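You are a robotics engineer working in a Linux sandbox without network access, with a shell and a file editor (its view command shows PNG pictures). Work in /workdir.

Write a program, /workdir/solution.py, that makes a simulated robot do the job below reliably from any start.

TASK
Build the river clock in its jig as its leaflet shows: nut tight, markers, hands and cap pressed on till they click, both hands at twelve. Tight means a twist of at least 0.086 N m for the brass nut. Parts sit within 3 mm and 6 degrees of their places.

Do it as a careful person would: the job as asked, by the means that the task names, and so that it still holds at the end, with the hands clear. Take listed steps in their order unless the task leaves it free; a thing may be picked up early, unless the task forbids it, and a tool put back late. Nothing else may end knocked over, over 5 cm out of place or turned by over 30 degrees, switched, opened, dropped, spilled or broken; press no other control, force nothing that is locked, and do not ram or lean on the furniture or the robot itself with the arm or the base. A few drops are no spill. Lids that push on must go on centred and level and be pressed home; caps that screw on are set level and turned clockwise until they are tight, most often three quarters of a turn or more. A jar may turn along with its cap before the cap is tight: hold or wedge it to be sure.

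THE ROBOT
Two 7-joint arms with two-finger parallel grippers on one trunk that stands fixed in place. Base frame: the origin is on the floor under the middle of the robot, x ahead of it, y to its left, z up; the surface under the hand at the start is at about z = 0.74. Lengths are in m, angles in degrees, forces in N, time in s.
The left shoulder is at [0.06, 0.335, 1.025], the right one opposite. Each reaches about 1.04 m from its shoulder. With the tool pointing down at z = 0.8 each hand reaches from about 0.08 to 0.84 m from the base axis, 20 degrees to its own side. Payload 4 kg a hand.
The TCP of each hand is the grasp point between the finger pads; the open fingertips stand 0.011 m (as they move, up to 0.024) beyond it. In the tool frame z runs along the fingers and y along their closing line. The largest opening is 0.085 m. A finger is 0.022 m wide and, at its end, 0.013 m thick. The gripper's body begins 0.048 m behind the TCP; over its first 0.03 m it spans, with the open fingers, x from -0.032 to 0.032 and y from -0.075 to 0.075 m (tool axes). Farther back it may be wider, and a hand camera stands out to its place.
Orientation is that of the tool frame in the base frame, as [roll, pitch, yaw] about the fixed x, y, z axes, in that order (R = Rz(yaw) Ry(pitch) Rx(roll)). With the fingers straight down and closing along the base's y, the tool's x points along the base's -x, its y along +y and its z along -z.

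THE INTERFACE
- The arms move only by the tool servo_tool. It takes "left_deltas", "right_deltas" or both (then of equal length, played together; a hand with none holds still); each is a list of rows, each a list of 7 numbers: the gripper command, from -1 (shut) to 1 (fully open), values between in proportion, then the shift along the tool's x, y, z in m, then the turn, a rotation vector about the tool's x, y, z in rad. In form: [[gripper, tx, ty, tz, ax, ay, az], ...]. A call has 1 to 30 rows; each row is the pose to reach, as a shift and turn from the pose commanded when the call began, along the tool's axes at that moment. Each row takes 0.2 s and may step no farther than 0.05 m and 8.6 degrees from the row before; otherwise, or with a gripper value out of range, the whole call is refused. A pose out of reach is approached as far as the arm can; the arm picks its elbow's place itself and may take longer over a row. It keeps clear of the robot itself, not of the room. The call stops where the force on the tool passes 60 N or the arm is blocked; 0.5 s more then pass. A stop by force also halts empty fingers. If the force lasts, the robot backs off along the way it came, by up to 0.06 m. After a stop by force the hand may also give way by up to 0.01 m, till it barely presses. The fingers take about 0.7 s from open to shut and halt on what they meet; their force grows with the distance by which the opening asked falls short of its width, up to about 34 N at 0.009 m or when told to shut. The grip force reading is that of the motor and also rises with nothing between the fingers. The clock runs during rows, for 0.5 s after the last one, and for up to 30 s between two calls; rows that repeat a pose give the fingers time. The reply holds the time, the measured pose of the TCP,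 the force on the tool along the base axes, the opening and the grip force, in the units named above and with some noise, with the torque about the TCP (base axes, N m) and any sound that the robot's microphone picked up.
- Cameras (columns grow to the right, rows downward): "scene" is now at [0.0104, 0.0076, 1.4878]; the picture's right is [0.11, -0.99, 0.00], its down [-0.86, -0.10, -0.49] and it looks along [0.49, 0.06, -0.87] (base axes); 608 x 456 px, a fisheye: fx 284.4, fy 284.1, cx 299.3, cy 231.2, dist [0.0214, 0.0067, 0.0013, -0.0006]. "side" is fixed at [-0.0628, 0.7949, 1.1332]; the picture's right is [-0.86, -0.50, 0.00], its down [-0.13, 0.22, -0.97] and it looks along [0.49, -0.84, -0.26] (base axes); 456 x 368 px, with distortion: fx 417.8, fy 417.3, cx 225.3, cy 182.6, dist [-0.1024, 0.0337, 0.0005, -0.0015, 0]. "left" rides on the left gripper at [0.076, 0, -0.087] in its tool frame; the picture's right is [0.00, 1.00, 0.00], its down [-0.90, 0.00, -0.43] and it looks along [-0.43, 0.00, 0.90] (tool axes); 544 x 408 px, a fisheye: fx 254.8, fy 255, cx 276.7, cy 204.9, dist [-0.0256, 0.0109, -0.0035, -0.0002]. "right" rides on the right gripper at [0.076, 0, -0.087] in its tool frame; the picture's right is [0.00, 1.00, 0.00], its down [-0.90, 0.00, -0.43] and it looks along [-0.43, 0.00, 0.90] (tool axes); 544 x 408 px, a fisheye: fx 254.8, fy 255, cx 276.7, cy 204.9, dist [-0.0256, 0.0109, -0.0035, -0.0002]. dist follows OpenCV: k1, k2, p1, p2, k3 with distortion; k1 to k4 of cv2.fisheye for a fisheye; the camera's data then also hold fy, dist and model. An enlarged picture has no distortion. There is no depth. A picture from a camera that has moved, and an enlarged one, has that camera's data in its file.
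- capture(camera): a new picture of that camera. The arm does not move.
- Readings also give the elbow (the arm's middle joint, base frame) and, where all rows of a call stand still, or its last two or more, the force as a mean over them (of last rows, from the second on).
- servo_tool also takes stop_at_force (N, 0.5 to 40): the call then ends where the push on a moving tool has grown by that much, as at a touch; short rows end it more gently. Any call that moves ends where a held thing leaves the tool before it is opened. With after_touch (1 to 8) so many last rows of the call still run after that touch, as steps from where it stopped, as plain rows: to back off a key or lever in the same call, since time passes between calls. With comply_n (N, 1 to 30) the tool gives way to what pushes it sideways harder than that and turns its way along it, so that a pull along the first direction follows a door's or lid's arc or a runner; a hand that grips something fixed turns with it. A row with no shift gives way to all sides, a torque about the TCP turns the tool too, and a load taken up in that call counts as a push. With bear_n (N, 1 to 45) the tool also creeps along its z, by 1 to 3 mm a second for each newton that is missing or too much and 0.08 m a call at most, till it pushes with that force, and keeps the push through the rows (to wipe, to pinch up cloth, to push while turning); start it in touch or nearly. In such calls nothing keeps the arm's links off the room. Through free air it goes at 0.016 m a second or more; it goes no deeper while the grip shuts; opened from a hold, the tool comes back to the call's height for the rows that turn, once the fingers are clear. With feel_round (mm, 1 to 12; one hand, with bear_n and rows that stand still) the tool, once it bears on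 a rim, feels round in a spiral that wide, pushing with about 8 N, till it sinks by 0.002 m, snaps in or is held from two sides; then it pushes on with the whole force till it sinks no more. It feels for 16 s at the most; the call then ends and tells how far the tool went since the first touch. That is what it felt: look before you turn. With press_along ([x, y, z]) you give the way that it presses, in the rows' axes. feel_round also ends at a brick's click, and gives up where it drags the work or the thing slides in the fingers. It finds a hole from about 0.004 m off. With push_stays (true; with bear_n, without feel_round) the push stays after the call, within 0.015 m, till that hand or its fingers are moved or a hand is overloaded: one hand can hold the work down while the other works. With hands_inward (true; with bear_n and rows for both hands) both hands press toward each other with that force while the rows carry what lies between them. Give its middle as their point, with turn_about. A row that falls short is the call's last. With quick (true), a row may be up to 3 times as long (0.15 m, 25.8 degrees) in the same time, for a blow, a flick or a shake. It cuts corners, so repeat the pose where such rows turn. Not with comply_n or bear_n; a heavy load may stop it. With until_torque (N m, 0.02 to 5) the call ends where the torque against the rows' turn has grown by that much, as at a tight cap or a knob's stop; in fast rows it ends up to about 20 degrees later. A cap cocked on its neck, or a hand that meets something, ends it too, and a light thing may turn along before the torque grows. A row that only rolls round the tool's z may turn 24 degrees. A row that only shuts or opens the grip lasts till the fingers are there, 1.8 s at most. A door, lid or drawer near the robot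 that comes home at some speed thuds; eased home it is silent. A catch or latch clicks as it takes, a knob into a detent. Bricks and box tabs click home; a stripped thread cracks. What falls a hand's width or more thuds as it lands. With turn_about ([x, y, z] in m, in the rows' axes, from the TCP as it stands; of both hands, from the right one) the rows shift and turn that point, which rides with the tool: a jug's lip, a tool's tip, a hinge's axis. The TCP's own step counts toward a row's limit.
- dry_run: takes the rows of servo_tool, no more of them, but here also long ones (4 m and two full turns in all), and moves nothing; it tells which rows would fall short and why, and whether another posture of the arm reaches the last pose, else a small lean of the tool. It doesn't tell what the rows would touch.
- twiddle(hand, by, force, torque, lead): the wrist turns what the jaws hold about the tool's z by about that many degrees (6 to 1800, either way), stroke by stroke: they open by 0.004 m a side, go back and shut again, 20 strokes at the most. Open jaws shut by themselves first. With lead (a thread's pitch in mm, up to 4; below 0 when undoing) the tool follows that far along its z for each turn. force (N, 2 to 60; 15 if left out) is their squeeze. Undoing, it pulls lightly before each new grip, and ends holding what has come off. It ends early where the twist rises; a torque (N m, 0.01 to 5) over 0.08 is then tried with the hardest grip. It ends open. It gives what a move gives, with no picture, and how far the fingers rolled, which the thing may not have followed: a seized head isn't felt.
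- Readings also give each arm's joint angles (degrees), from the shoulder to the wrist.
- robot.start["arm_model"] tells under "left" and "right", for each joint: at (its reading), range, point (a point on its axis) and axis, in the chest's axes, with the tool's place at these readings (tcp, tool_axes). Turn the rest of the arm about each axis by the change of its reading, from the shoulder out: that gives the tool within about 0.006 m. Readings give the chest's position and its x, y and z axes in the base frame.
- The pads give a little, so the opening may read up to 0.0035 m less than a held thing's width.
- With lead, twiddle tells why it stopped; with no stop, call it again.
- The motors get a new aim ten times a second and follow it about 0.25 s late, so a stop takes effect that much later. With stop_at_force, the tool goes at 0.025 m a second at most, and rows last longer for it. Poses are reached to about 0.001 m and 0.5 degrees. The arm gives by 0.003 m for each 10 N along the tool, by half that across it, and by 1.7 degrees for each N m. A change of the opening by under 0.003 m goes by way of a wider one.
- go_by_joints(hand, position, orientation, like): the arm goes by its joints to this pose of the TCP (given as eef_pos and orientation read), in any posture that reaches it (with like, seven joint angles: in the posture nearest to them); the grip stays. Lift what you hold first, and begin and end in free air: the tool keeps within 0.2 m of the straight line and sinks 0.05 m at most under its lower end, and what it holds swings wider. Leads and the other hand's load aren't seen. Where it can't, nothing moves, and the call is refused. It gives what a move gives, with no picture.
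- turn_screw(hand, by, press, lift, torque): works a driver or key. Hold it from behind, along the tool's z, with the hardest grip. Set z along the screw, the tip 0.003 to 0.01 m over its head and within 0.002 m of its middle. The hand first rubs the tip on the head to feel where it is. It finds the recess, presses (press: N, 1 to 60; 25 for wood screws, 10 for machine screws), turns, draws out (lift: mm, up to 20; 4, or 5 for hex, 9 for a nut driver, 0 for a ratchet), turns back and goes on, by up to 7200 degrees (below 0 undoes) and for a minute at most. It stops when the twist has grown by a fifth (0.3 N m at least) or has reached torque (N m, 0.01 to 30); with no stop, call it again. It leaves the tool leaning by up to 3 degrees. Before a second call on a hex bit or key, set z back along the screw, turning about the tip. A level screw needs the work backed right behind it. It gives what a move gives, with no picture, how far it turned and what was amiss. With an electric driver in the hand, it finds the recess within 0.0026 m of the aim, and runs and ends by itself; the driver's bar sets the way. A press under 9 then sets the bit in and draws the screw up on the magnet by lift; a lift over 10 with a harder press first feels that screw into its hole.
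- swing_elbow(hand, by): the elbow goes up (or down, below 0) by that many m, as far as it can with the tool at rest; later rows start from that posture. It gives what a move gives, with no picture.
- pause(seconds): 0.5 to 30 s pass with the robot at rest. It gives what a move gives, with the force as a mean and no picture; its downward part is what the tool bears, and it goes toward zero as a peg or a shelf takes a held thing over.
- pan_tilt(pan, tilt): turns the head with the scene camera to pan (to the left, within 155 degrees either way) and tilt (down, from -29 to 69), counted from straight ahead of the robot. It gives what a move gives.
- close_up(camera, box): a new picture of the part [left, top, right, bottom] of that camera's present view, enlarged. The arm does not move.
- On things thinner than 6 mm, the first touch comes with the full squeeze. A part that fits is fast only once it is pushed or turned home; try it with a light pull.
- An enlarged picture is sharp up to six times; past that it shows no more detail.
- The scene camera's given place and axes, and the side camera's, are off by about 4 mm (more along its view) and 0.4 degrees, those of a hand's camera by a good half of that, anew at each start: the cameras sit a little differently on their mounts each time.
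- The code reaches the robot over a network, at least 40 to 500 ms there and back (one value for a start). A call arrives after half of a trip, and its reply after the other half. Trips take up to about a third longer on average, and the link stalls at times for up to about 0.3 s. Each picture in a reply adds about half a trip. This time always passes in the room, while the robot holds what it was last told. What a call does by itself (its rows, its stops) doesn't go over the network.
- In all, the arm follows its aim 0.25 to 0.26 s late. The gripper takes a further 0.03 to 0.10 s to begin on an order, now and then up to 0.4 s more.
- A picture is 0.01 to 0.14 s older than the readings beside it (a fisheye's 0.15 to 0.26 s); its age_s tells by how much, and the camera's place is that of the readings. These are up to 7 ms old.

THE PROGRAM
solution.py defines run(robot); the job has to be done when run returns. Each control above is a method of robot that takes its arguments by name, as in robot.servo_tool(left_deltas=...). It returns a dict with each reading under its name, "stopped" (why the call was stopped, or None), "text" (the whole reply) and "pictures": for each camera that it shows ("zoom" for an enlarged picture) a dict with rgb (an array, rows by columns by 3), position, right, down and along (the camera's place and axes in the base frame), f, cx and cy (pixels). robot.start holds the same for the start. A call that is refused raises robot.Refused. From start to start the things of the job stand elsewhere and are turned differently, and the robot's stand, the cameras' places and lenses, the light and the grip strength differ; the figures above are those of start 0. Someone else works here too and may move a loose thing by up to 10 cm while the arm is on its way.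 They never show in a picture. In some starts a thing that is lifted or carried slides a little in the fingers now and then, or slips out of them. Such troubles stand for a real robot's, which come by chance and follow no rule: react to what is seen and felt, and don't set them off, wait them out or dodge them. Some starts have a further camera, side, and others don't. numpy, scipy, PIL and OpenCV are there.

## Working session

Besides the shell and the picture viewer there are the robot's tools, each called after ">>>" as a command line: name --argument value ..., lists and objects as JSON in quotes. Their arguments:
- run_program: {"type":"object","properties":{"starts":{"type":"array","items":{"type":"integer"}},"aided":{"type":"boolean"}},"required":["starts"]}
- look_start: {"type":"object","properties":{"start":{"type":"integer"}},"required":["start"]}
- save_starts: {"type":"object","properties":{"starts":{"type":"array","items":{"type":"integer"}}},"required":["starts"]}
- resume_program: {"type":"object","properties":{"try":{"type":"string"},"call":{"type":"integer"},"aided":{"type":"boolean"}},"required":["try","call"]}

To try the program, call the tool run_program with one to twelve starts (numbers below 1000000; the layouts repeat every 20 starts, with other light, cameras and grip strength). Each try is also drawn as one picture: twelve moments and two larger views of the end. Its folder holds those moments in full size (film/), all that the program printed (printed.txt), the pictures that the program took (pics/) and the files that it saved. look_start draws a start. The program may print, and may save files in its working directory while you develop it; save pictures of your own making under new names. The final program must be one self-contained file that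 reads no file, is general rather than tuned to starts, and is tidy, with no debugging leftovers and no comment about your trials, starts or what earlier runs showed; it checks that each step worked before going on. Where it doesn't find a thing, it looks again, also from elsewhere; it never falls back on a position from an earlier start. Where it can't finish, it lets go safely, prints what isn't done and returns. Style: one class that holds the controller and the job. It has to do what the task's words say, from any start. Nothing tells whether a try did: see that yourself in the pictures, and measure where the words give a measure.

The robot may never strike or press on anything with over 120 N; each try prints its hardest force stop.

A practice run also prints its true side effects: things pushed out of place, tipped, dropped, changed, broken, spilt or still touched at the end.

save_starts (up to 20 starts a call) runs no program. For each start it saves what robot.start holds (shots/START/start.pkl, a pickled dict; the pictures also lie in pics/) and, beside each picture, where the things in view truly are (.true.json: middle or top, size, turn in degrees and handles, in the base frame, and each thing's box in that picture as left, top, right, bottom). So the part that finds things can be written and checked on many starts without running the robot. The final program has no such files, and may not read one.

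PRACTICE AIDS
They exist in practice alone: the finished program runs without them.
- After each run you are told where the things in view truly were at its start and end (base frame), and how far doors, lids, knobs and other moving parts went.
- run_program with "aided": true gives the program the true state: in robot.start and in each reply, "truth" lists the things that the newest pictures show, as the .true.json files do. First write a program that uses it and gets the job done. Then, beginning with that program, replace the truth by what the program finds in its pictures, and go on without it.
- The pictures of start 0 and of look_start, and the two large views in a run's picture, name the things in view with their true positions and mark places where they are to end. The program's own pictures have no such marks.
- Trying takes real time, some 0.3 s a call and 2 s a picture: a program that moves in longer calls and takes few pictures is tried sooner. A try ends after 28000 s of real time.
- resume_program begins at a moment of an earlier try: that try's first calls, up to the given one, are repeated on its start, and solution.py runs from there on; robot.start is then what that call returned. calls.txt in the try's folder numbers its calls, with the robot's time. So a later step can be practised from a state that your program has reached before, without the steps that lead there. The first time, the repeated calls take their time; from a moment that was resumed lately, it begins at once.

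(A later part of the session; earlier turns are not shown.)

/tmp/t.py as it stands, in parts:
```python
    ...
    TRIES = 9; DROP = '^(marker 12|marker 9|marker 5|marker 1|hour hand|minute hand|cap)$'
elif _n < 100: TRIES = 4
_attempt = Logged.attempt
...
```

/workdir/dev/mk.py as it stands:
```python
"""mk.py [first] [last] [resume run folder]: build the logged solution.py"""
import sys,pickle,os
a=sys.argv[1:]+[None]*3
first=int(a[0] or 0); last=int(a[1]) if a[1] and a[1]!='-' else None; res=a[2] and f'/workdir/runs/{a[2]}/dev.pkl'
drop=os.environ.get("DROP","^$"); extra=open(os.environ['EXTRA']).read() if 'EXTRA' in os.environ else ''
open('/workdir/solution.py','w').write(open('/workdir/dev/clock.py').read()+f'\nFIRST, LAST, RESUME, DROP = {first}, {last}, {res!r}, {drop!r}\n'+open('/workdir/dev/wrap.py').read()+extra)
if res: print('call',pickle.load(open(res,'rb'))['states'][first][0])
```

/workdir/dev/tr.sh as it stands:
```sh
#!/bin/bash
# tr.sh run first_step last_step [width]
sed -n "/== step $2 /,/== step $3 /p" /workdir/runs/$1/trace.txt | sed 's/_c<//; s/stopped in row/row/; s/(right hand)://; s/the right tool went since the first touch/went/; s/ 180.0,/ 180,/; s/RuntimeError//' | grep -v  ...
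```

View /tmp/m.png

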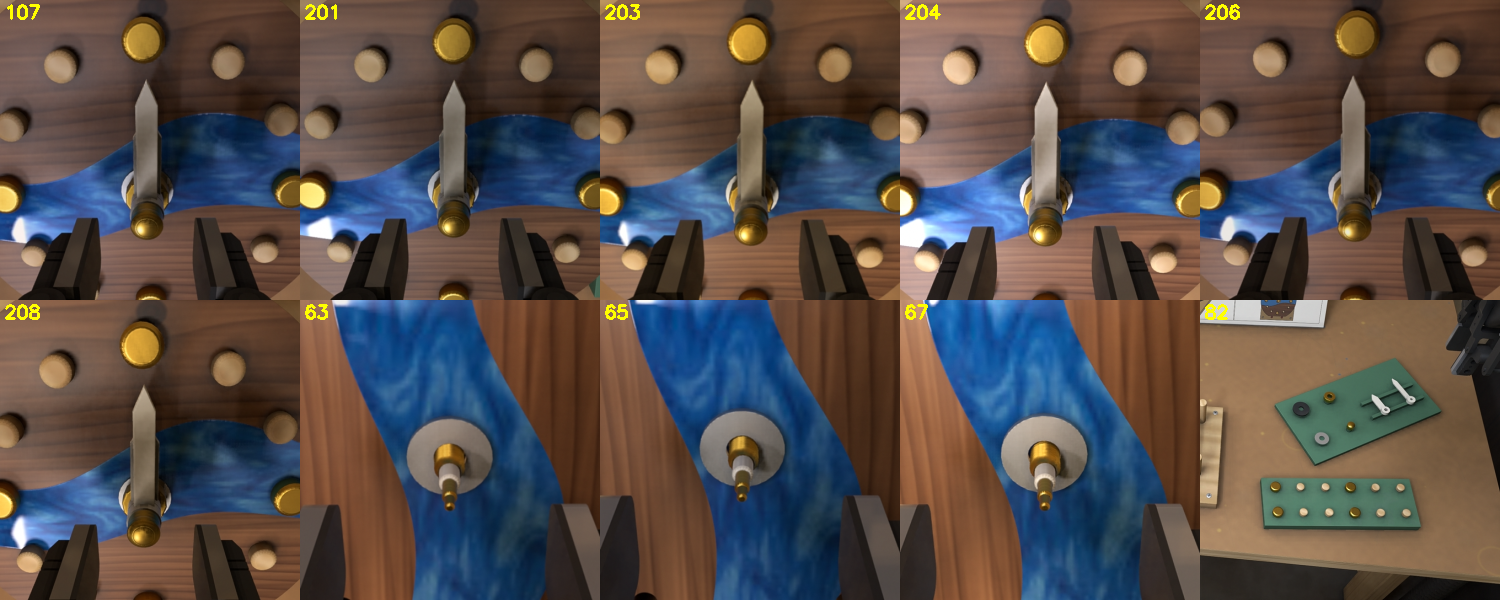

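```bash
cd /workdir; cat runs/053_start107/printed.txt | head -8; dev/tr.sh 053_start107 4 5 190 | grep -v spot_dial | head -34; grep -n -i "refus" runs/053_start107/calls.txt | head -3 | cut -c1-300
```

```text
dial: row 1 steps farther than a row can; nothing moved
dial: row 1 steps farther than a row can; nothing moved
dial: row 1 steps farther than a row can; nothing moved
dial: row 1 steps farther than a row can; nothing moved
dial check: the dial doesn't sit right in the jig
dial check: the dial doesn't sit right in the jig
dial check: the dial doesn't sit right in the jig
dial check: the dial doesn't sit right in the jig
== step 4 dial after call 59
63 t109.8 settle<travel l [550.2 455.3 937.8] 180.1,0.1,-90.1 F[-0.4 -0.8 0.9] op34.9
    FIT#16 fit_dial<fetch_dial score 0.25 at [547.5 375.8 808.0] yaw 0.0 d [-2.6 -3.4 0.0] 0.0
    FIT#17 fit_dial<fetch_dial score 0.37 at [547.5 376.1 808.0] yaw 160.3 d [0.0 0.2 0.0] 160.3
65 t116.7 settle<fetch_dial l [448.3 318.2 933.3] 180.3,-21.9,30.2 F[-0.9 0.0 0.1] op34.9
!!  dial Refused('row 1 steps farther than a row can; nothing moved')
72 t134.1 settle<travel l [550.2 454.7 937.2] 179.9,0.0,-90.0 F[0.4 -1.1 -0.4] op34.9
    FIT#20 fit_dial<fetch_dial score 0.24 at [547.4 375.4 808.0] yaw 0.0 d [-2.8 -3.8 0.0] 0.0
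    FIT#21 fit_dial<fetch_dial score 0.37 at [546.9 375.4 808.0] yaw 160.3 d [-0.5 0.0 0.0] 160.3
74 t140.9 settle<fetch_dial l [446.7 317.4 932.1] 180.1,-22.2,30.2 F[-0.1 -0.3 -0.7] op34.9
!!  dial Refused('row 1 steps farther than a row can; nothing moved')
81 t158.8 settle<travel l [550.3 456.2 938.0] 179.9,0.1,-89.9 F[0.5 0.9 0.2] op34.9
    FIT#24 fit_dial<fetch_dial score 0.24 at [547.9 376.0 808.0] yaw 0.0 d [-2.2 -3.2 0.0] 0.0
    FIT#25 fit_dial<fetch_dial score 0.36 at [547.9 376.0 808.0] yaw 160.3 d [0.0 0.0 0.0] 160.3
83 t165.6 settle<fetch_dial l [448.1 317.5 933.8] 180,-22.2,30.3 F[0.2 -0.3 0.1] op34.9
!!  dial Refused('row 1 steps farther than a row can; nothing moved')
90 t182.7 settle<travel l [550.4 456.6 937.7] 179.8,-0.2,-90.1 F[-0.6 -0.1 0.9] op34.9
    FIT#28 fit_dial<fetch_dial score 0.23 at [547.0 376.9 808.0] yaw 0.0 d [-3.2 -2.3 0.0] 0.0
    FIT#29 fit_dial<fetch_dial score 0.36 at [546.7 376.9 808.0] yaw 160.1 d [-0.2 0.0 0.0] 160.1
92 t189.6 settle<fetch_dial l [447.8 319.3 931.5] 179.6,-22.1,30.1 F[0.2 -0.9 0.0] op34.9
!!  dial Refused('row 1 steps farther than a row can; nothing moved')
99 t208.1 settle<travel l [550.3 455.6 938.5] 180,0.1,-90.0 F[1.2 0.2 -0.4] op34.9
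    FIT#32 fit_dial<fetch_dial score 0.23 at [547.2 375.6 808.0] yaw 0.0 d [-3.0 -3.6 0.0] 0.0
    FIT#33 fit_dial<fetch_dial score 0.29 at [547.2 375.6 808.0] yaw -49.7 d [0.0 0.0 0.0] -49.7
101 t212.1 settle<fetch_dial l [576.2 486.0 931.9] 180,-22.3,-104.6 F[-0.4 -0.3 -0.2] op34.9
103 t219.3 carry_by<fetch_dial l [576.8 486.7 846.6] 180,-22.3,-104.6 F[-0.1 0.1 -0.6] op34.9 | r [518.1 261.9 846.1] F[-0.1 -0.1 0.4]
    FIT#34 see_dial<fetch_dial score 0.36 at [545.3 376.0 806.9] yaw -49.4 d [-1.9 0.4 -1.1] 0.2
    FIT#35 see_dial<fetch_dial score 0.36 at [545.3 376.0 806.9] yaw -49.4 d [0.0 0.0 0.0] 0.0
105 t224.3 carry_by<fetch_dial l [576.6 487.9 800.6] 180,-22.3,-104.6 F[0.5 -0.1 -0.1] op34.9 | r [519.0 262.9 801.8] F[-1.2 -0.5 0.9]
106 t226.7 carry_by<fetch_dial l [574.0 477.3 802.0] 180.1,-22.1,-104.7 F[-0.1 1.5 -0.7] op34.9 | r [521.8 275.3 800.9] F[0.1 -0.6 0.1]
107 t228.3 carry_by<squeeze l [571.9 475.3 800.1] 180.1,-21.8,-104.7 F[1.8 5.9 -1.7] op34.9 | r [521.1 274.1 799.3] F[-2.4 -5.5 0.7]
108 t229.9 carry_by<squeeze l [573.3 476.0 802.9] 180.3,-21.4,-104.4 F[3.9 10.4 -0.6] op34.9 | r [522.9 275.4 797.2] F[-3.7 -10.0 0.2]
109 t234.9 carry_by<carry_dial l [572.7 474.2 880.2] 180.1,-21.5,-104.1 F[3.4 11.0 -1.6] op35.5 | r [521.4 275.5 874.7] F[-4.4 -10.3 -1.4]
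110 t241.6 carry_by<carry_dial l [424.8 194.2 877.4] 179.9,-21.6,-60.7 F[-3.6 8.4 -2.6] op35.1 | r [523.9 14.6 878.8] F[3.6 -8.6 -1.9]
```

```bash
cd /workdir; cp dev/clock.py dev/clock_v8.py; sed -i 's/^elif _n < 100: TRIES = 4/elif 60 <= _n < 100: TRIES = 4/' /tmp/t.py; EXTRA=/tmp/t.py python3 dev/mk.py 0 -; python3 -c "import solution"
```

```text
(no output)
```

>>> run_program --starts '[1000,1001,1005,1006,1007,1009,53,56,52,7,9,1004]'

```text
start 1000: the program ran to its end; ended at 1371 s after 587 calls; force stops 0; side effects: none; picture: runs/055_start1000/film.png
truly, at the start (base frame, m): clock movement middle [0.383, 0.292, 0.772], turned -68.0 degrees; river dial middle [0.568, 0.297, 0.799], turned -113.0 degrees; rubber washer middle [0.561, -0.071, 0.757], turned -88.0 degrees; steel washer middle [0.497, -0.074, 0.757], turned -88.0 degrees; brass hour marker middle [0.352, -0.143, 0.755], turned -88.0 degrees; maple hour marker middle [0.353, -0.181, 0.755], turned -88.0 degrees; maple hour marker middle [0.354, -0.219, 0.755], turned -88.0 degrees; brass hour marker middle [0.355, -0.257, 0.755], turned -88.0 degrees; maple hour marker middle [0.357, -0.295, 0.755], turned -88.0 degrees; maple hour marker middle [0.358, -0.333, 0.755], turned -88.0 degrees; brass hour marker middle [0.394, -0.142, 0.755], turned -88.0 degrees; maple hour marker middle [0.395, -0.18, 0.755], turned -88.0 degrees; maple hour marker middle [0.396, -0.218, 0.755], turned -88.0 degrees; brass hour marker middle [0.397, -0.256, 0.755], turned -88.0 degrees; maple hour marker middle [0.399, -0.294, 0.755], turned -88.0 degrees; maple hour marker middle [0.4, -0.331, 0.755], turned -88.0 degrees
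truly, at the end (base frame, m): clock movement middle [0.465, 0.07, 0.821], turned -91.0 degrees; river dial middle [0.47, 0.07, 0.817], turned -90.0 degrees; rubber washer middle [0.465, 0.07, 0.806], turned -116.0 degrees; steel washer middle [0.465, 0.07, 0.827], turned -113.0 degrees; brass hour marker middle [0.528, 0.07, 0.824], turned -89.0 degrees; maple hour marker middle [0.519, 0.102, 0.824], turned -83.0 degrees; maple hour marker middle [0.433, 0.125, 0.824], turned -90.0 degrees; brass hour marker middle [0.465, 0.133, 0.824], turned -87.0 degrees; maple hour marker middle [0.519, 0.039, 0.824], turned -84.0 degrees; maple hour marker middle [0.496, 0.016, 0.824], turned 80.0 degrees; brass hour marker middle [0.465, 0.007, 0.824], turned -89.0 degrees; maple hour marker middle [0.41, 0.039, 0.824], turned -81.0 degrees; maple hour marker middle [0.433, 0.015, 0.824], turned -88.0 degrees; brass hour marker middle [0.402, 0.07, 0.824], turned -89.0 degrees; maple hour marker middle [0.496, 0.125, 0.825], turned -86.0 degrees; maple hour marker middle [0.41, 0.102, 0.824], turned -88.0 degrees
marker 2: the right arm: stopped in row 24 (right hand): the held thing left the tool; the commanded pose is now the measured one
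The clock is built.
t 1370.6 calls 587

start 1001: the program ran to its end; ended at 1179 s after 520 calls; force stops 0; side effects: none; picture: runs/055_start1001/film.png
truly, at the start (base frame, m): clock movement middle [0.38, 0.268, 0.772], turned -82.0 degrees; river dial middle [0.549, 0.302, 0.799], turned -70.0 degrees; rubber washer middle [0.624, -0.129, 0.757], turned -92.0 degrees; steel washer middle [0.56, -0.127, 0.757], turned -92.0 degrees; brass hour marker middle [0.353, -0.059, 0.755], turned -86.0 degrees; maple hour marker middle [0.356, -0.097, 0.755], turned -86.0 degrees; maple hour marker middle [0.359, -0.135, 0.755], turned -86.0 degrees; brass hour marker middle [0.362, -0.173, 0.755], turned -86.0 degrees; maple hour marker middle [0.365, -0.211, 0.755], turned -86.0 degrees; maple hour marker middle [0.368, -0.248, 0.755], turned -86.0 degrees; brass hour marker middle [0.395, -0.056, 0.755], turned -86.0 degrees; maple hour marker middle [0.398, -0.094, 0.755], turned -86.0 degrees; maple hour marker middle [0.401, -0.132, 0.755], turned -86.0 degrees; brass hour marker middle [0.404, -0.169, 0.755], turned -86.0 degrees; maple hour marker middle [0.407, -0.207, 0.755], turned -86.0 degrees; maple hour marker middle [0.409, -0.245, 0.755], turned -86.0 degrees
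truly, at the end (base frame, m): clock movement middle [0.466, 0.07, 0.821], turned -90.0 degrees; river dial middle [0.471, 0.069, 0.817], turned -89.0 degrees; rubber washer middle [0.466, 0.071, 0.806], turned -121.0 degrees; steel washer middle [0.466, 0.07, 0.827], turned -118.0 degrees; brass hour marker middle [0.467, 0.006, 0.824], turned -85.0 degrees; maple hour marker middle [0.521, 0.038, 0.824], turned -84.0 degrees; maple hour marker middle [0.434, 0.124, 0.824], turned -81.0 degrees; brass hour marker middle [0.403, 0.069, 0.824], turned -85.0 degrees; maple hour marker middle [0.497, 0.124, 0.824], turned -85.0 degrees; maple hour marker middle [0.498, 0.015, 0.824], turned -83.0 degrees; brass hour marker middle [0.529, 0.07, 0.824], turned -85.0 degrees; maple hour marker middle [0.52, 0.102, 0.824], turned -83.0 degrees; maple hour marker middle [0.412, 0.037, 0.825], turned -82.0 degrees; brass hour marker middle [0.465, 0.132, 0.824], turned -86.0 degrees; maple hour marker middle [0.411, 0.1, 0.824], turned -84.0 degrees; maple hour marker middle [0.435, 0.014, 0.824], turned -83.0 degrees
The clock is built.
t 1178.9 calls 520

start 1005: the program ran to its end; ended at 1782 s after 674 calls; force stops 0; side effects: none; picture: runs/055_start1005/film.png
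truly, at the start (base frame, m): clock movement middle [0.377, 0.261, 0.772], turned -109.0 degrees; river dial middle [0.549, 0.27, 0.799], turned -120.0 degrees; rubber washer middle [0.671, -0.151, 0.757], turned -113.0 degrees; steel washer middle [0.613, -0.126, 0.757], turned -113.0 degrees; brass hour marker middle [0.347, -0.093, 0.755], turned -77.0 degrees; maple hour marker middle [0.356, -0.13, 0.755], turned -77.0 degrees; maple hour marker middle [0.364, -0.167, 0.755], turned -77.0 degrees; brass hour marker middle [0.373, -0.204, 0.755], turned -77.0 degrees; maple hour marker middle [0.381, -0.241, 0.755], turned -77.0 degrees; maple hour marker middle [0.389, -0.278, 0.755], turned -77.0 degrees; brass hour marker middle [0.388, -0.083, 0.755], turned -77.0 degrees; maple hour marker middle [0.397, -0.12, 0.755], turned -77.0 degrees; maple hour marker middle [0.405, -0.157, 0.755], turned -77.0 degrees; brass hour marker middle [0.414, -0.194, 0.755], turned -77.0 degrees; maple hour marker middle [0.422, -0.232, 0.755], turned -77.0 degrees; maple hour marker middle [0.43, -0.269, 0.755], turned -77.0 degrees
truly, at the end (base frame, m): clock movement middle [0.465, 0.07, 0.821], turned -90.0 degrees; river dial middle [0.471, 0.07, 0.817], turned -88.0 degrees; rubber washer middle [0.465, 0.07, 0.806], turned -152.0 degrees; steel washer middle [0.465, 0.07, 0.827], turned -148.0 degrees; brass hour marker middle [0.528, 0.072, 0.824], turned -99.0 degrees; maple hour marker middle [0.498, 0.016, 0.824], turned -78.0 degrees; maple hour marker middle [0.521, 0.04, 0.824], turned -78.0 degrees; brass hour marker middle [0.402, 0.068, 0.824], turned -77.0 degrees; maple hour marker middle [0.412, 0.037, 0.824], turned -77.0 degrees; maple hour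 marker middle [0.432, 0.124, 0.824], turned -77.0 degrees; brass hour marker middle [0.467, 0.007, 0.824], turned -77.0 degrees; maple hour marker middle [0.519, 0.103, 0.824], turned -77.0 degrees; maple hour marker middle [0.495, 0.125, 0.824], turned -77.0 degrees; brass hour marker middle [0.464, 0.133, 0.824], turned -78.0 degrees; maple hour marker middle [0.41, 0.1, 0.824], turned -76.0 degrees; maple hour marker middle [0.435, 0.014, 0.824], turned -77.0 degrees
marker 12: it slipped out of the fingers
cap: the fingers missed it
The clock is built.
t 1781.6 calls 674

start 1006: the program ran to its end; ended at 1408 s after 506 calls; force stops 0; side effects: none; picture: runs/055_start1006/film.png
truly, at the start (base frame, m): clock movement middle [0.392, 0.244, 0.772], turned -74.0 degrees; river dial middle [0.546, 0.356, 0.799], turned -98.0 degrees; rubber washer middle [0.59, -0.149, 0.757], turned -84.0 degrees; steel washer middle [0.527, -0.156, 0.757], turned -84.0 degrees; brass hour marker middle [0.344, -0.104, 0.755], turned -77.0 degrees; maple hour marker middle [0.353, -0.141, 0.755], turned -77.0 degrees; maple hour marker middle [0.361, -0.178, 0.755], turned -77.0 degrees; brass hour marker middle [0.37, -0.215, 0.755], turned -77.0 degrees; maple hour marker middle [0.379, -0.253, 0.755], turned -77.0 degrees; maple hour marker middle [0.387, -0.29, 0.755], turned -77.0 degrees; brass hour marker middle [0.385, -0.095, 0.755], turned -77.0 degrees; maple hour marker middle [0.394, -0.132, 0.755], turned -77.0 degrees; maple hour marker middle [0.402, -0.169, 0.755], turned -77.0 degrees; brass hour marker middle [0.411, -0.206, 0.755], turned -77.0 degrees; maple hour marker middle [0.419, -0.243, 0.755], turned -77.0 degrees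; maple hour marker middle [0.428, -0.28, 0.755], turned -77.0 degrees
truly, at the end (base frame, m): clock movement middle [0.465, 0.07, 0.821], turned -90.0 degrees; river dial middle [0.47, 0.069, 0.817], turned -90.0 degrees; rubber washer middle [0.465, 0.07, 0.806], turned -117.0 degrees; steel washer middle [0.464, 0.07, 0.827], turned -116.0 degrees; brass hour marker middle [0.527, 0.069, 0.824], turned -78.0 degrees; maple hour marker middle [0.519, 0.038, 0.824], turned -77.0 degrees; maple hour marker middle [0.41, 0.101, 0.824], turned -77.0 degrees; brass hour marker middle [0.401, 0.069, 0.824], turned -78.0 degrees; maple hour marker middle [0.496, 0.124, 0.824], turned -77.0 degrees; maple hour marker middle [0.519, 0.101, 0.824], turned -76.0 degrees; brass hour marker middle [0.464, 0.006, 0.824], turned -78.0 degrees; maple hour marker middle [0.433, 0.015, 0.824], turned -77.0 degrees; maple hour marker middle [0.41, 0.038, 0.824], turned -77.0 degrees; brass hour marker middle [0.464, 0.132, 0.824], turned -78.0 degrees; maple hour marker middle [0.433, 0.124, 0.824], turned -77.0 degrees; maple hour marker middle [0.496, 0.015, 0.824], turned -78.0 degrees
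The clock is built.
t 1408.0 calls 506

start 1007: the program ran to its end; ended at 1194 s after 532 calls; force stops 0; side effects: none; picture: runs/055_start1007/film.png
truly, at the start (base frame, m): clock movement middle [0.373, 0.249, 0.772], turned -77.0 degrees; river dial middle [0.552, 0.375, 0.799], turned -110.0 degrees; rubber washer middle [0.643, -0.115, 0.757], turned -101.0 degrees; steel washer middle [0.58, -0.103, 0.757], turned -101.0 degrees; brass hour marker middle [0.406, -0.086, 0.755], turned -99.0 degrees; maple hour marker middle [0.401, -0.123, 0.755], turned -99.0 degrees; maple hour marker middle [0.395, -0.161, 0.755], turned -99.0 degrees; brass hour marker middle [0.389, -0.199, 0.755], turned -99.0 degrees; maple hour marker middle [0.384, -0.236, 0.755], turned -99.0 degrees; maple hour marker middle [0.378, -0.274, 0.755], turned -99.0 degrees; brass hour marker middle [0.448, -0.092, 0.755], turned -99.0 degrees; maple hour marker middle [0.442, -0.13, 0.755], turned -99.0 degrees; maple hour marker middle [0.437, -0.167, 0.755], turned -99.0 degrees; brass hour marker middle [0.431, -0.205, 0.755], turned -99.0 degrees; maple hour marker middle [0.425, -0.242, 0.755], turned -99.0 degrees; maple hour marker middle [0.419, -0.28, 0.755], turned -99.0 degrees
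truly, at the end (base frame, m): clock movement middle [0.465, 0.07, 0.821], turned -90.0 degrees; river dial middle [0.471, 0.071, 0.817], turned -87.0 degrees; rubber washer middle [0.465, 0.07, 0.806], turned -133.0 degrees; steel washer middle [0.465, 0.071, 0.827], turned -122.0 degrees; brass hour marker middle [0.469, 0.007, 0.824], turned -99.0 degrees; maple hour marker middle [0.519, 0.104, 0.824], turned -99.0 degrees; maple hour marker middle [0.522, 0.042, 0.824], turned -99.0 degrees; brass hour marker middle [0.463, 0.133, 0.824], turned -101.0 degrees; maple hour marker middle [0.437, 0.014, 0.824], turned -100.0 degrees; maple hour marker middle [0.41, 0.099, 0.824], turned -99.0 degrees; brass hour marker middle [0.529, 0.073, 0.824], turned -99.0 degrees; maple hour marker middle [0.413, 0.036, 0.824], turned -99.0 degrees; maple hour marker middle [0.495, 0.126, 0.824], turned -102.0 degrees; brass hour marker middle [0.403, 0.067, 0.824], turned -100.0 degrees; maple hour marker middle [0.432, 0.123, 0.824], turned -99.0 degrees; maple hour marker middle [0.5, 0.018, 0.824], turned -103.0 degrees
marker 6: it slipped out of the fingers
The clock is built.
t 1193.5 calls 532

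start 1009: the program ran to its end; ended at 2890 s after 1045 calls; force stops 0; side effects: none; picture: runs/055_start1009/film.png
truly, at the start (base frame, m): clock movement middle [0.378, 0.217, 0.772], turned -106.0 degrees; river dial middle [0.572, 0.302, 0.799], turned -122.0 degrees; rubber washer middle [0.616, -0.14, 0.757], turned -83.0 degrees; steel washer middle [0.553, -0.148, 0.757], turned -83.0 degrees; brass hour marker middle [0.404, -0.128, 0.755], turned -90.0 degrees; maple hour marker middle [0.404, -0.166, 0.755], turned -90.0 degrees; maple hour marker middle [0.404, -0.204, 0.755], turned -90.0 degrees; brass hour marker middle [0.404, -0.242, 0.755], turned -90.0 degrees; maple hour marker middle [0.404, -0.28, 0.755], turned -90.0 degrees; maple hour marker middle [0.404, -0.318, 0.755], turned -90.0 degrees; brass hour marker middle [0.446, -0.128, 0.755], turned -90.0 degrees; maple hour marker middle [0.446, -0.166, 0.755], turned -90.0 degrees; maple hour marker middle [0.446, -0.204, 0.755], turned -90.0 degrees; brass hour marker middle [0.446, -0.242, 0.755], turned -90.0 degrees; maple hour marker middle [0.446, -0.28, 0.755], turned -90.0 degrees; maple hour marker middle [0.446, -0.318, 0.755], turned -90.0 degrees
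truly, at the end (base frame, m): clock movement middle [0.465, 0.07, 0.821], turned -90.0 degrees; river dial middle [0.47, 0.07, 0.817], turned -90.0 degrees; rubber washer middle [0.465, 0.07, 0.806], turned 76.0 degrees; steel washer middle [0.465, 0.07, 0.827], turned -112.0 degrees; brass hour marker middle [0.464, 0.133, 0.824], turned -102.0 degrees; maple hour marker middle [0.519, 0.039, 0.824], turned -89.0 degrees; maple hour marker middle [0.496, 0.125, 0.824], turned -88.0 degrees; brass hour marker middle [0.464, 0.007, 0.824], turned -91.0 degrees; maple hour marker middle [0.41, 0.039, 0.824], turned -90.0 degrees; maple hour marker middle [0.433, 0.125, 0.824], turned -89.0 degrees; brass hour marker middle [0.527, 0.07, 0.824], turned -91.0 degrees; maple hour marker middle [0.433, 0.016, 0.824], turned -91.0 degrees; maple hour marker middle [0.519, 0.102, 0.824], turned -92.0 degrees; brass hour marker middle [0.401, 0.07, 0.824], turned -91.0 degrees; maple hour marker middle [0.159, 0.035, 0.051], turned 98.0 degrees; maple hour marker middle [0.41, 0.102, 0.824], turned 97.0 degrees
rubber washer: it slipped out of the fingers
marker 7: the right arm: stopped in row 22 (right hand): the held thing left the tool; the commanded pose is now the measured one
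marker 7: it isn't to be seen
marker 7: it isn't to be seen
marker 2: it isn't to be seen
marker 2: it isn't to be seen
marker 2: it isn't to be seen
marker 2: it isn't to be seen
marker 2: test time is over
marker 2: test time is over
marker 2: test time is over
marker 2: test time is over
marker 2: test time is over
marker 2: test time is over
marker 2: test time is over
marker 2: test time is over
Not done: marker 2, dial check, hour hand, minute hand, cap, hand check
t 2890.0 calls 1045

start 53: the program ran to its end; ended at 1518 s after 628 calls; force stops 0; side effects: none; picture: runs/055_start53/film.png
truly, at the start (base frame, m): clock movement middle [0.378, 0.235, 0.772], turned -112.0 degrees; river dial middle [0.557, 0.276, 0.799], turned -65.0 degrees; rubber washer middle [0.592, -0.092, 0.757], turned -82.0 degrees; steel washer middle [0.528, -0.1, 0.757], turned -82.0 degrees; brass hour marker middle [0.406, -0.098, 0.755], turned -97.0 degrees; maple hour marker middle [0.402, -0.135, 0.755], turned -97.0 degrees; maple hour marker middle [0.397, -0.173, 0.755], turned -97.0 degrees; brass hour marker middle [0.392, -0.211, 0.755], turned -97.0 degrees; maple hour marker middle [0.387, -0.249, 0.755], turned -97.0 degrees; maple hour marker middle [0.383, -0.286, 0.755], turned -97.0 degrees; brass hour marker middle [0.448, -0.103, 0.755], turned -97.0 degrees; maple hour marker middle [0.443, -0.141, 0.755], turned -97.0 degrees; maple hour marker middle [0.438, -0.178, 0.755], turned -97.0 degrees; brass hour marker middle [0.434, -0.216, 0.755], turned -97.0 degrees; maple hour marker middle [0.429, -0.254, 0.755], turned -97.0 degrees; maple hour marker middle [0.424, -0.291, 0.755], turned -97.0 degrees
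truly, at the end (base frame, m): clock movement middle [0.465, 0.07, 0.821], turned -89.0 degrees; river dial middle [0.47, 0.069, 0.817], turned -89.0 degrees; rubber washer middle [0.465, 0.07, 0.806], turned -115.0 degrees; steel washer middle [0.465, 0.07, 0.827], turned -112.0 degrees; brass hour marker middle [0.466, 0.006, 0.824], turned -98.0 degrees; maple hour marker middle [0.433, 0.123, 0.824], turned -97.0 degrees; maple hour marker middle [0.434, 0.014, 0.824], turned -98.0 degrees; brass hour marker middle [0.402, 0.068, 0.824], turned -98.0 degrees; maple hour marker middle [0.411, 0.037, 0.824], turned -98.0 degrees; maple hour marker middle [0.519, 0.101, 0.824], turned -97.0 degrees; brass hour marker middle [0.528, 0.07, 0.824], turned -99.0 degrees; maple hour marker middle [0.496, 0.124, 0.824], turned -98.0 degrees; maple hour marker middle [0.52, 0.038, 0.824], turned -97.0 degrees; brass hour marker middle [0.464, 0.132, 0.824], turned 180.0 degrees; maple hour marker middle [0.497, 0.015, 0.824], turned -96.0 degrees; maple hour marker middle [0.41, 0.1, 0.824], turned -100.0 degrees
marker 9: the right arm: stopped in row 17 (right hand): the held thing left the tool; the commanded pose is now the measured one
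hour hand: it doesn't point to twelve
The clock is built.
t 1518.1 calls 628

start 56: the program ran to its end; ended at 1468 s after 571 calls; force stops 0; side effects: none; picture: runs/055_start56/film.png
truly, at the start (base frame, m): clock movement middle [0.387, 0.275, 0.772], turned -66.0 degrees; river dial middle [0.551, 0.351, 0.799], turned -69.0 degrees; rubber washer middle [0.589, -0.084, 0.757], turned -85.0 degrees; steel washer middle [0.525, -0.089, 0.757], turned -85.0 degrees; brass hour marker middle [0.402, -0.119, 0.755], turned -103.0 degrees; maple hour marker middle [0.393, -0.156, 0.755], turned -103.0 degrees; maple hour marker middle [0.384, -0.193, 0.755], turned -103.0 degrees; brass hour marker middle [0.375, -0.229, 0.755], turned -103.0 degrees; maple hour marker middle [0.366, -0.266, 0.755], turned -103.0 degrees; maple hour marker middle [0.358, -0.303, 0.755], turned -103.0 degrees; brass hour marker middle [0.443, -0.128, 0.755], turned -103.0 degrees; maple hour marker middle [0.434, -0.165, 0.755], turned -103.0 degrees; maple hour marker middle [0.425, -0.202, 0.755], turned -103.0 degrees; brass hour marker middle [0.416, -0.239, 0.755], turned -103.0 degrees; maple hour marker middle [0.407, -0.276, 0.755], turned -103.0 degrees; maple hour marker middle [0.398, -0.313, 0.755], turned -103.0 degrees
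truly, at the end (base frame, m): clock movement middle [0.466, 0.069, 0.821], turned -90.0 degrees; river dial middle [0.472, 0.069, 0.817], turned -89.0 degrees; rubber washer middle [0.465, 0.07, 0.806], turned -112.0 degrees; steel washer middle [0.525, -0.089, 0.757], turned -85.0 degrees; brass hour marker middle [0.402, -0.119, 0.755], turned -103.0 degrees; maple hour marker middle [0.393, -0.156, 0.755], turned -103.0 degrees; maple hour marker middle [0.384, -0.193, 0.755], turned -103.0 degrees; brass hour marker middle [0.375, -0.229, 0.755], turned -103.0 degrees; maple hour marker middle [0.366, -0.266, 0.755], turned -103.0 degrees; maple hour marker middle [0.358, -0.303, 0.755], turned -103.0 degrees; brass hour marker middle [0.443, -0.128, 0.755], turned -103.0 degrees; maple hour marker middle [0.434, -0.165, 0.755], turned -103.0 degrees; maple hour marker middle [0.425, -0.202, 0.755], turned -103.0 degrees; brass hour marker middle [0.416, -0.239, 0.755], turned -103.0 degrees; maple hour marker middle [0.407, -0.276, 0.755], turned -103.0 degrees; maple hour marker middle [0.398, -0.313, 0.755], turned -103.0 degrees
dial: the dial doesn't sit right in the jig
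dial: the dial doesn't sit right in the jig
dial: the dial doesn't sit right in the jig
dial: the dial doesn't sit right in the jig
dial: it has been moved
dial: the dial doesn't sit right in the jig
dial: it has been moved
dial: it has been moved
dial: the dial doesn't sit right in the jig
dial: the dial doesn't sit right in the jig
dial: it has been moved
dial: it has been moved
Not done: dial, steel washer, nut, dial check, marker 12, marker 3, marker 6, marker 9, marker 4, marker 5, marker 7, marker 8, marker 10, marker 11, marker 1, marker 2, dial check, hour hand, minute hand, cap, hand check
t 1467.9 calls 571

start 52: the program ran to its end; ended at 1413 s after 603 calls; force stops 0; side effects: none; picture: runs/055_start52/film.png
truly, at the start (base frame, m): clock movement middle [0.372, 0.21, 0.772], turned -83.0 degrees; river dial middle [0.563, 0.255, 0.799], turned -96.0 degrees; rubber washer middle [0.576, -0.135, 0.757], turned -89.0 degrees; steel washer middle [0.512, -0.137, 0.757], turned -89.0 degrees; brass hour marker middle [0.355, -0.109, 0.755], turned -95.0 degrees; maple hour marker middle [0.352, -0.147, 0.755], turned -95.0 degrees; maple hour marker middle [0.349, -0.185, 0.755], turned -95.0 degrees; brass hour marker middle [0.346, -0.222, 0.755], turned -95.0 degrees; maple hour marker middle [0.343, -0.26, 0.755], turned -95.0 degrees; maple hour marker middle [0.34, -0.298, 0.755], turned -95.0 degrees; brass hour marker middle [0.397, -0.112, 0.755], turned -95.0 degrees; maple hour marker middle [0.394, -0.15, 0.755], turned -95.0 degrees; maple hour marker middle [0.391, -0.188, 0.755], turned -95.0 degrees; brass hour marker middle [0.388, -0.226, 0.755], turned -95.0 degrees; maple hour marker middle [0.385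, -0.264, 0.755], turned -95.0 degrees; maple hour marker middle [0.382, -0.302, 0.755], turned -95.0 degrees
truly, at the end (base frame, m): clock movement middle [0.465, 0.07, 0.821], turned -90.0 degrees; river dial middle [0.47, 0.069, 0.817], turned -90.0 degrees; rubber washer middle [0.465, 0.069, 0.806], turned -120.0 degrees; steel washer middle [0.465, 0.07, 0.827], turned -115.0 degrees; brass hour marker middle [0.465, 0.132, 0.824], turned -96.0 degrees; maple hour marker middle [0.433, 0.014, 0.824], turned -97.0 degrees; maple hour marker middle [0.496, 0.124, 0.824], turned -97.0 degrees; brass hour marker middle [0.402, 0.069, 0.824], turned -97.0 degrees; maple hour marker middle [0.519, 0.037, 0.824], turned -95.0 degrees; maple hour marker middle [0.519, 0.1, 0.824], turned -96.0 degrees; brass hour marker middle [0.465, 0.006, 0.824], turned -95.0 degrees; maple hour marker middle [0.496, 0.014, 0.824], turned -97.0 degrees; maple hour marker middle [0.433, 0.124, 0.824], turned -98.0 degrees; brass hour marker middle [0.528, 0.069, 0.824], turned -95.0 degrees; maple hour marker middle [0.41, 0.037, 0.824], turned -95.0 degrees; maple hour marker middle [0.41, 0.1, 0.824], turned -95.0 degrees
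cap: the right arm: stopped in row 11 (right hand): the held thing left the tool; the commanded pose is now the measured one
The clock is built.
t 1412.8 calls 603

start 7: the program ran to its end; ended at 1586 s after 660 calls; force stops 0; side effects: none; picture: runs/055_start7/film.png
truly, at the start (base frame, m): clock movement middle [0.373, 0.248, 0.772], turned -78.0 degrees; river dial middle [0.552, 0.374, 0.799], turned -110.0 degrees; rubber washer middle [0.643, -0.115, 0.757], turned -101.0 degrees; steel washer middle [0.58, -0.103, 0.757], turned -101.0 degrees; brass hour marker middle [0.406, -0.086, 0.755], turned -99.0 degrees; maple hour marker middle [0.401, -0.124, 0.755], turned -99.0 degrees; maple hour marker middle [0.395, -0.161, 0.755], turned -99.0 degrees; brass hour marker middle [0.389, -0.199, 0.755], turned -99.0 degrees; maple hour marker middle [0.384, -0.236, 0.755], turned -99.0 degrees; maple hour marker middle [0.378, -0.274, 0.755], turned -99.0 degrees; brass hour marker middle [0.448, -0.092, 0.755], turned -99.0 degrees; maple hour marker middle [0.442, -0.13, 0.755], turned -99.0 degrees; maple hour marker middle [0.436, -0.168, 0.755], turned -99.0 degrees; brass hour marker middle [0.431, -0.205, 0.755], turned -99.0 degrees; maple hour marker middle [0.425, -0.243, 0.755], turned -99.0 degrees; maple hour marker middle [0.419, -0.28, 0.755], turned -99.0 degrees
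truly, at the end (base frame, m): clock movement middle [0.466, 0.069, 0.821], turned -90.0 degrees; river dial middle [0.471, 0.069, 0.817], turned -90.0 degrees; rubber washer middle [0.465, 0.069, 0.806], turned -132.0 degrees; steel washer middle [0.466, 0.069, 0.827], turned -122.0 degrees; brass hour marker middle [0.528, 0.07, 0.824], turned -105.0 degrees; maple hour marker middle [0.434, 0.124, 0.824], turned -100.0 degrees; maple hour marker middle [0.497, 0.015, 0.824], turned -99.0 degrees; brass hour marker middle [0.466, 0.006, 0.824], turned -100.0 degrees; maple hour marker middle [0.52, 0.038, 0.824], turned -101.0 degrees; maple hour marker middle [0.411, 0.038, 0.824], turned -100.0 degrees; brass hour marker middle [0.402, 0.069, 0.824], turned -100.0 degrees; maple hour marker middle [0.52, 0.101, 0.824], turned -100.0 degrees; maple hour marker middle [0.497, 0.124, 0.824], turned -100.0 degrees; brass hour marker middle [0.465, 0.132, 0.824], turned -100.0 degrees; maple hour marker middle [0.411, 0.101, 0.824], turned -101.0 degrees; maple hour marker middle [0.434, 0.015, 0.824], turned -100.0 degrees
marker 12: the right arm: stopped in row 9 (right hand): the held thing left the tool; the commanded pose is now the measured one
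marker 12: it won't stand up
The clock is built.
t 1586.0 calls 660

start 9: the program ran to its end; ended at 1145 s after 514 calls; force stops 0; side effects: none; picture: runs/055_start9/film.png
truly, at the start (base frame, m): clock movement middle [0.378, 0.217, 0.772], turned -106.0 degrees; river dial middle [0.572, 0.303, 0.799], turned -122.0 degrees; rubber washer middle [0.616, -0.14, 0.757], turned -83.0 degrees; steel washer middle [0.553, -0.148, 0.757], turned -83.0 degrees; brass hour marker middle [0.404, -0.128, 0.755], turned -90.0 degrees; maple hour marker middle [0.404, -0.166, 0.755], turned -90.0 degrees; maple hour marker middle [0.404, -0.204, 0.755], turned -90.0 degrees; brass hour marker middle [0.404, -0.242, 0.755], turned -90.0 degrees; maple hour marker middle [0.404, -0.28, 0.755], turned -90.0 degrees; maple hour marker middle [0.404, -0.318, 0.755], turned -90.0 degrees; brass hour marker middle [0.446, -0.128, 0.755], turned -90.0 degrees; maple hour marker middle [0.446, -0.166, 0.755], turned -90.0 degrees; maple hour marker middle [0.446, -0.204, 0.755], turned -90.0 degrees; brass hour marker middle [0.446, -0.242, 0.755], turned -90.0 degrees; maple hour marker middle [0.446, -0.28, 0.755], turned -90.0 degrees; maple hour marker middle [0.446, -0.318, 0.755], turned -90.0 degrees
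truly, at the end (base frame, m): clock movement middle [0.466, 0.07, 0.821], turned -90.0 degrees; river dial middle [0.471, 0.07, 0.817], turned -89.0 degrees; rubber washer middle [0.466, 0.07, 0.806], turned -118.0 degrees; steel washer middle [0.466, 0.07, 0.827], turned -111.0 degrees; brass hour marker middle [0.464, 0.133, 0.824], turned -89.0 degrees; maple hour marker middle [0.496, 0.125, 0.825], turned -89.0 degrees; maple hour marker middle [0.41, 0.101, 0.825], turned -91.0 degrees; brass hour marker middle [0.402, 0.069, 0.824], turned -90.0 degrees; maple hour marker middle [0.411, 0.038, 0.824], turned -90.0 degrees; maple hour marker middle [0.433, 0.124, 0.824], turned -90.0 degrees; brass hour marker middle [0.466, 0.007, 0.824], turned -90.0 degrees; maple hour marker middle [0.52, 0.039, 0.824], turned -91.0 degrees; maple hour marker middle [0.434, 0.015, 0.824], turned -89.0 degrees; brass hour marker middle [0.528, 0.071, 0.824], turned -90.0 degrees; maple hour marker middle [0.519, 0.102, 0.824], turned -86.0 degrees; maple hour marker middle [0.497, 0.016, 0.824], turned -89.0 degrees
The clock is built.
t 1145.0 calls 514

start 1004: the program ran to its end; ended at 1406 s after 564 calls; force stops 0; side effects: none; picture: runs/055_start1004/film.png
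truly, at the start (base frame, m): clock movement middle [0.38, 0.289, 0.772], turned -98.0 degrees; river dial middle [0.546, 0.268, 0.799], turned -111.0 degrees; rubber washer middle [0.614, -0.104, 0.757], turned -89.0 degrees; steel washer middle [0.55, -0.104, 0.757], turned -89.0 degrees; brass hour marker middle [0.375, -0.071, 0.755], turned -98.0 degrees; maple hour marker middle [0.37, -0.108, 0.755], turned -98.0 degrees; maple hour marker middle [0.364, -0.146, 0.755], turned -98.0 degrees; brass hour marker middle [0.358, -0.183, 0.755], turned -98.0 degrees; maple hour marker middle [0.353, -0.221, 0.755], turned -98.0 degrees; maple hour marker middle [0.347, -0.259, 0.755], turned -98.0 degrees; brass hour marker middle [0.417, -0.077, 0.755], turned -98.0 degrees; maple hour marker middle [0.411, -0.114, 0.755], turned -98.0 degrees; maple hour marker middle [0.406, -0.152, 0.755], turned -98.0 degrees; brass hour marker middle [0.4, -0.189, 0.755], turned -98.0 degrees; maple hour marker middle [0.394, -0.227, 0.755], turned -98.0 degrees; maple hour marker middle [0.389, -0.265, 0.755], turned -98.0 degrees
truly, at the end (base frame, m): clock movement middle [0.466, 0.07, 0.821], turned -180.0 degrees; river dial middle [0.471, 0.07, 0.817], turned -89.0 degrees; rubber washer middle [0.466, 0.069, 0.806], turned -117.0 degrees; steel washer middle [0.466, 0.07, 0.827], turned -110.0 degrees; brass hour marker middle [0.464, 0.133, 0.824], turned -99.0 degrees; maple hour marker middle [0.412, 0.037, 0.824], turned -99.0 degrees; maple hour marker middle [0.519, 0.103, 0.824], turned -100.0 degrees; brass hour marker middle [0.403, 0.068, 0.824], turned -97.0 degrees; maple hour marker middle [0.496, 0.125, 0.824], turned -99.0 degrees; maple hour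 marker middle [0.433, 0.124, 0.824], turned -100.0 degrees; brass hour marker middle [0.529, 0.072, 0.824], turned -97.0 degrees; maple hour marker middle [0.499, 0.016, 0.824], turned -100.0 degrees; maple hour marker middle [0.41, 0.1, 0.824], turned -99.0 degrees; brass hour marker middle [0.467, 0.007, 0.824], turned -98.0 degrees; maple hour marker middle [0.521, 0.04, 0.824], turned -99.0 degrees; maple hour marker middle [0.436, 0.015, 0.824], turned -98.0 degrees
movement: it slipped out of the fingers
movement: it has to be gripped anew on the bench
marker 10: the right arm: stopped in row 9 (right hand): the held thing left the tool; the commanded pose is now the measured one
The clock is built.
t 1406.3 calls 564
```

```bash
cd /workdir; grep -E "FIT.* (prepare|spot_jig|check_movement|check_dial|calibrate|see<see_seated)" runs/055_start56/trace.txt | head -22 | cut -c1-140; echo; grep -E "FIT.*(see_dial|fetch_dial)|!!" runs/055_start56/trace.txt | head -50 | tail -32 | cut -c1-140; echo; grep -h -E "FIT.* check_dial" runs/05[45]*/trace.txt | grep -v -F "$(grep -E 'FIT.* check_dial' runs/055_start56/trace.txt)" | awk '{print $4}' | sort | uniq -c | tr '\n' ' ' | tr -s ' '
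```

```text
    FIT#0 spot_jig score 0.48 at [468.3 74.8 740.0] yaw 0.2 d [0.9 -0.6 0.0] 0.1
    FIT#1 calibrate score 0.36 at [2.3 -2.3 -4.2] yaw 0.0 d [2.3 -2.3 -4.2] 0.0
    FIT#2 calibrate score 0.44 at [2.6 -2.2 -5.2] yaw 0.0 d [2.6 -2.2 -5.2] 0.0
    FIT#3 prepare score 0.51 at [464.7 69.9 740.0] yaw -0.0 d [-3.6 -4.9 0.0] -0.3
    FIT#10 calibrate score 0.36 at [-2.2 -1.9 2.1] yaw 0.0 d [-2.2 -1.9 2.1] 0.0
    FIT#11 calibrate score 0.26 at [-3.1 -1.8 -7.1] yaw 0.0 d [-3.1 -1.8 -7.1] 0.0
    FIT#12 check_movement score 0.63 at [465.1 71.3 789.0] yaw -0.0 d [0.3 1.4 0.0] 0.0
    FIT#15 see<see_seated score 0.22 at [464.8 71.6 805.0] yaw 90.0 d [-0.3 0.3 0.0] 0.0
    FIT#36 check_dial score 0.45 at [465.5 70.1 821.0] yaw -0.6 d [0.5 -1.3 -5.0] -0.6
    FIT#37 check_dial score 0.45 at [466.2 70.6 821.2] yaw -0.6 d [1.2 -0.8 -4.7] -0.6
    FIT#38 check_dial score 0.45 at [467.0 69.9 821.2] yaw -0.6 d [2.0 -1.5 -4.8] -0.6
    FIT#39 check_dial score 0.44 at [467.0 69.9 821.5] yaw -0.6 d [2.0 -1.5 -4.5] -0.6
    FIT#60 check_dial score 0.44 at [465.2 69.6 821.8] yaw 1.1 d [0.2 -1.8 -4.2] 1.1
    FIT#61 check_dial score 0.45 at [466.0 70.1 821.2] yaw 1.1 d [1.0 -1.3 -4.8] 1.1
    FIT#62 check_dial score 0.44 at [466.2 70.4 821.2] yaw 1.3 d [1.3 -1.0 -4.8] 1.3
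    FIT#63 check_dial score 0.44 at [467.5 70.6 822.2] yaw 1.1 d [2.5 -0.8 -3.8] 1.1
    FIT#86 check_dial score 0.45 at [465.2 70.4 821.5] yaw 0.5 d [0.3 -1.0 -4.5] 0.5
    FIT#87 check_dial score 0.45 at [467.7 70.6 821.2] yaw 0.3 d [2.7 -0.8 -4.8] 0.3
    FIT#88 check_dial score 0.44 at [467.2 70.1 820.5] yaw 0.3 d [2.2 -1.3 -5.5] 0.3
    FIT#89 check_dial score 0.45 at [467.5 70.1 821.0] yaw 0.3 d [2.5 -1.3 -5.0] 0.3
    FIT#110 check_dial score 0.44 at [465.7 70.4 821.0] yaw 0.5 d [0.8 -1.0 -5.0] 0.5
    FIT#111 check_dial score 0.44 at [466.5 71.6 821.0] yaw 0.5 d [1.5 0.3 -5.0] 0.5

    FIT#45 fit_dial<fetch_dial score 0.22 at [466.4 68.4 826.0] yaw 59.0 d [0.0 -1.0 0.0] -31.0
    FIT#46 fit_dial<fetch_dial score 0.29 at [466.4 68.4 826.0] yaw 179.0 d [0.0 -1.0 0.0] -1.0
    FIT#47 fit_dial<fetch_dial score 0.20 at [466.4 68.4 826.0] yaw 239.1 d [0.0 -1.0 0.0] -30.9
    FIT#48 see_dial<fetch_dial score 0.36 at [468.2 72.2 821.9] yaw -0.7 d [1.9 3.8 -4.1] 0.2
    FIT#49 see_dial<fetch_dial score 0.36 at [468.2 72.2 821.9] yaw -0.7 d [0.0 0.0 0.0] 0.0
    FIT#50 see_dial<carry_dial score 0.41 at [465.0 73.8 880.6] yaw -0.3 d [0.0 2.4 -5.4] -0.2
    FIT#51 see_dial<carry_dial score 0.41 at [465.0 73.8 880.6] yaw -0.3 d [0.0 0.0 0.0] 0.0
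    FIT#52 see_dial<align_dial score 0.40 at [464.2 71.0 880.6] yaw -0.0 d [-0.7 -0.4 0.0] 0.0
    FIT#53 see_dial<align_dial score 0.40 at [464.2 71.0 880.6] yaw -0.0 d [0.0 0.0 0.0] 0.0
    FIT#54 see_dial<lower_dial score 0.40 at [464.6 71.4 847.1] yaw -0.3 d [0.4 0.4 -5.4] -0.2
    FIT#55 see_dial<lower_dial score 0.40 at [464.6 71.4 847.1] yaw -0.3 d [0.0 0.0 0.0] 0.0
    FIT#56 see_dial<lower_dial score 0.38 at [466.5 70.6 836.7] yaw -0.5 d [1.9 -0.8 -4.9] -0.2
    FIT#57 see_dial<lower_dial score 0.38 at [466.5 70.6 836.7] yaw -0.5 d [0.0 0.0 0.0] 0.0
    FIT#58 see_dial<lower_dial score 0.38 at [467.6 71.6 824.4] yaw -0.4 d [1.1 0.9 -6.7] 0.1
    FIT#59 see_dial<lower_dial score 0.38 at [467.6 71.6 824.4] yaw -0.4 d [0.0 0.0 0.0] 0.0
!!  dial RuntimeError("the dial doesn't sit right in the jig")
    FIT#68 fit_dial<fetch_dial score 0.44 at [466.7 68.8 826.0] yaw 1.1 d [0.5 -0.5 0.0] 1.1
    FIT#69 fit_dial<fetch_dial score 0.22 at [466.7 68.8 826.0] yaw 120.9 d [0.5 -0.5 0.0] 30.9
    FIT#70 fit_dial<fetch_dial score 0.29 at [466.7 68.8 826.0] yaw 181.1 d [0.5 -0.5 0.0] 1.1
    FIT#71 fit_dial<fetch_dial score 0.23 at [466.7 68.8 826.0] yaw 300.9 d [0.5 -0.5 0.0] 30.9
    FIT#72 see_dial<fetch_dial score 0.36 at [467.4 72.5 821.5] yaw 1.4 d [0.7 3.8 -4.5] 0.2
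    FIT#73 see_dial<fetch_dial score 0.36 at [467.4 72.5 821.5] yaw 1.4 d [0.0 0.0 0.0] 0.0
    FIT#74 see_dial<carry_dial score 0.40 at [464.4 73.8 880.9] yaw -1.9 d [-0.6 2.4 -5.1] -1.9
    FIT#75 see_dial<carry_dial score 0.40 at [464.4 73.8 880.9] yaw -1.9 d [0.0 0.0 0.0] 0.0
    FIT#76 see_dial<align_dial score 0.39 at [464.6 70.3 881.7] yaw 0.2 d [-0.4 -1.1 0.8] 0.2
    FIT#77 see_dial<align_dial score 0.39 at [464.6 70.3 881.7] yaw 0.2 d [0.0 0.0 0.0] 0.0
    FIT#78 see_dial<align_dial score 0.40 at [465.0 71.8 880.9] yaw 0.2 d [0.0 0.4 -0.8] 0.2
    FIT#79 see_dial<align_dial score 0.40 at [465.0 72.0 880.7] yaw 0.2 d [0.0 0.3 -0.2] 0.0
    FIT#80 see_dial<lower_dial score 0.39 at [466.1 71.6 847.8] yaw 0.1 d [1.1 -0.4 -4.7] -0.1
    FIT#81 see_dial<lower_dial score 0.39 at [466.1 71.6 847.8] yaw 0.1 d [0.0 0.0 0.0] 0.0
    FIT#82 see_dial<lower_dial score 0.38 at [467.2 71.4 836.1] yaw -0.6 d [1.1 -0.2 -6.2] -0.7
    FIT#83 see_dial<lower_dial score 0.38 at [467.2 71.4 836.1] yaw -0.6 d [0.0 0.0 0.0] 0.0

 7 0.29 5 0.30 1 0.38 1 0.39 4 0.40 5 0.41 5 0.42 4 0.43 16 0.44 14 0.45 3 0.46 
```

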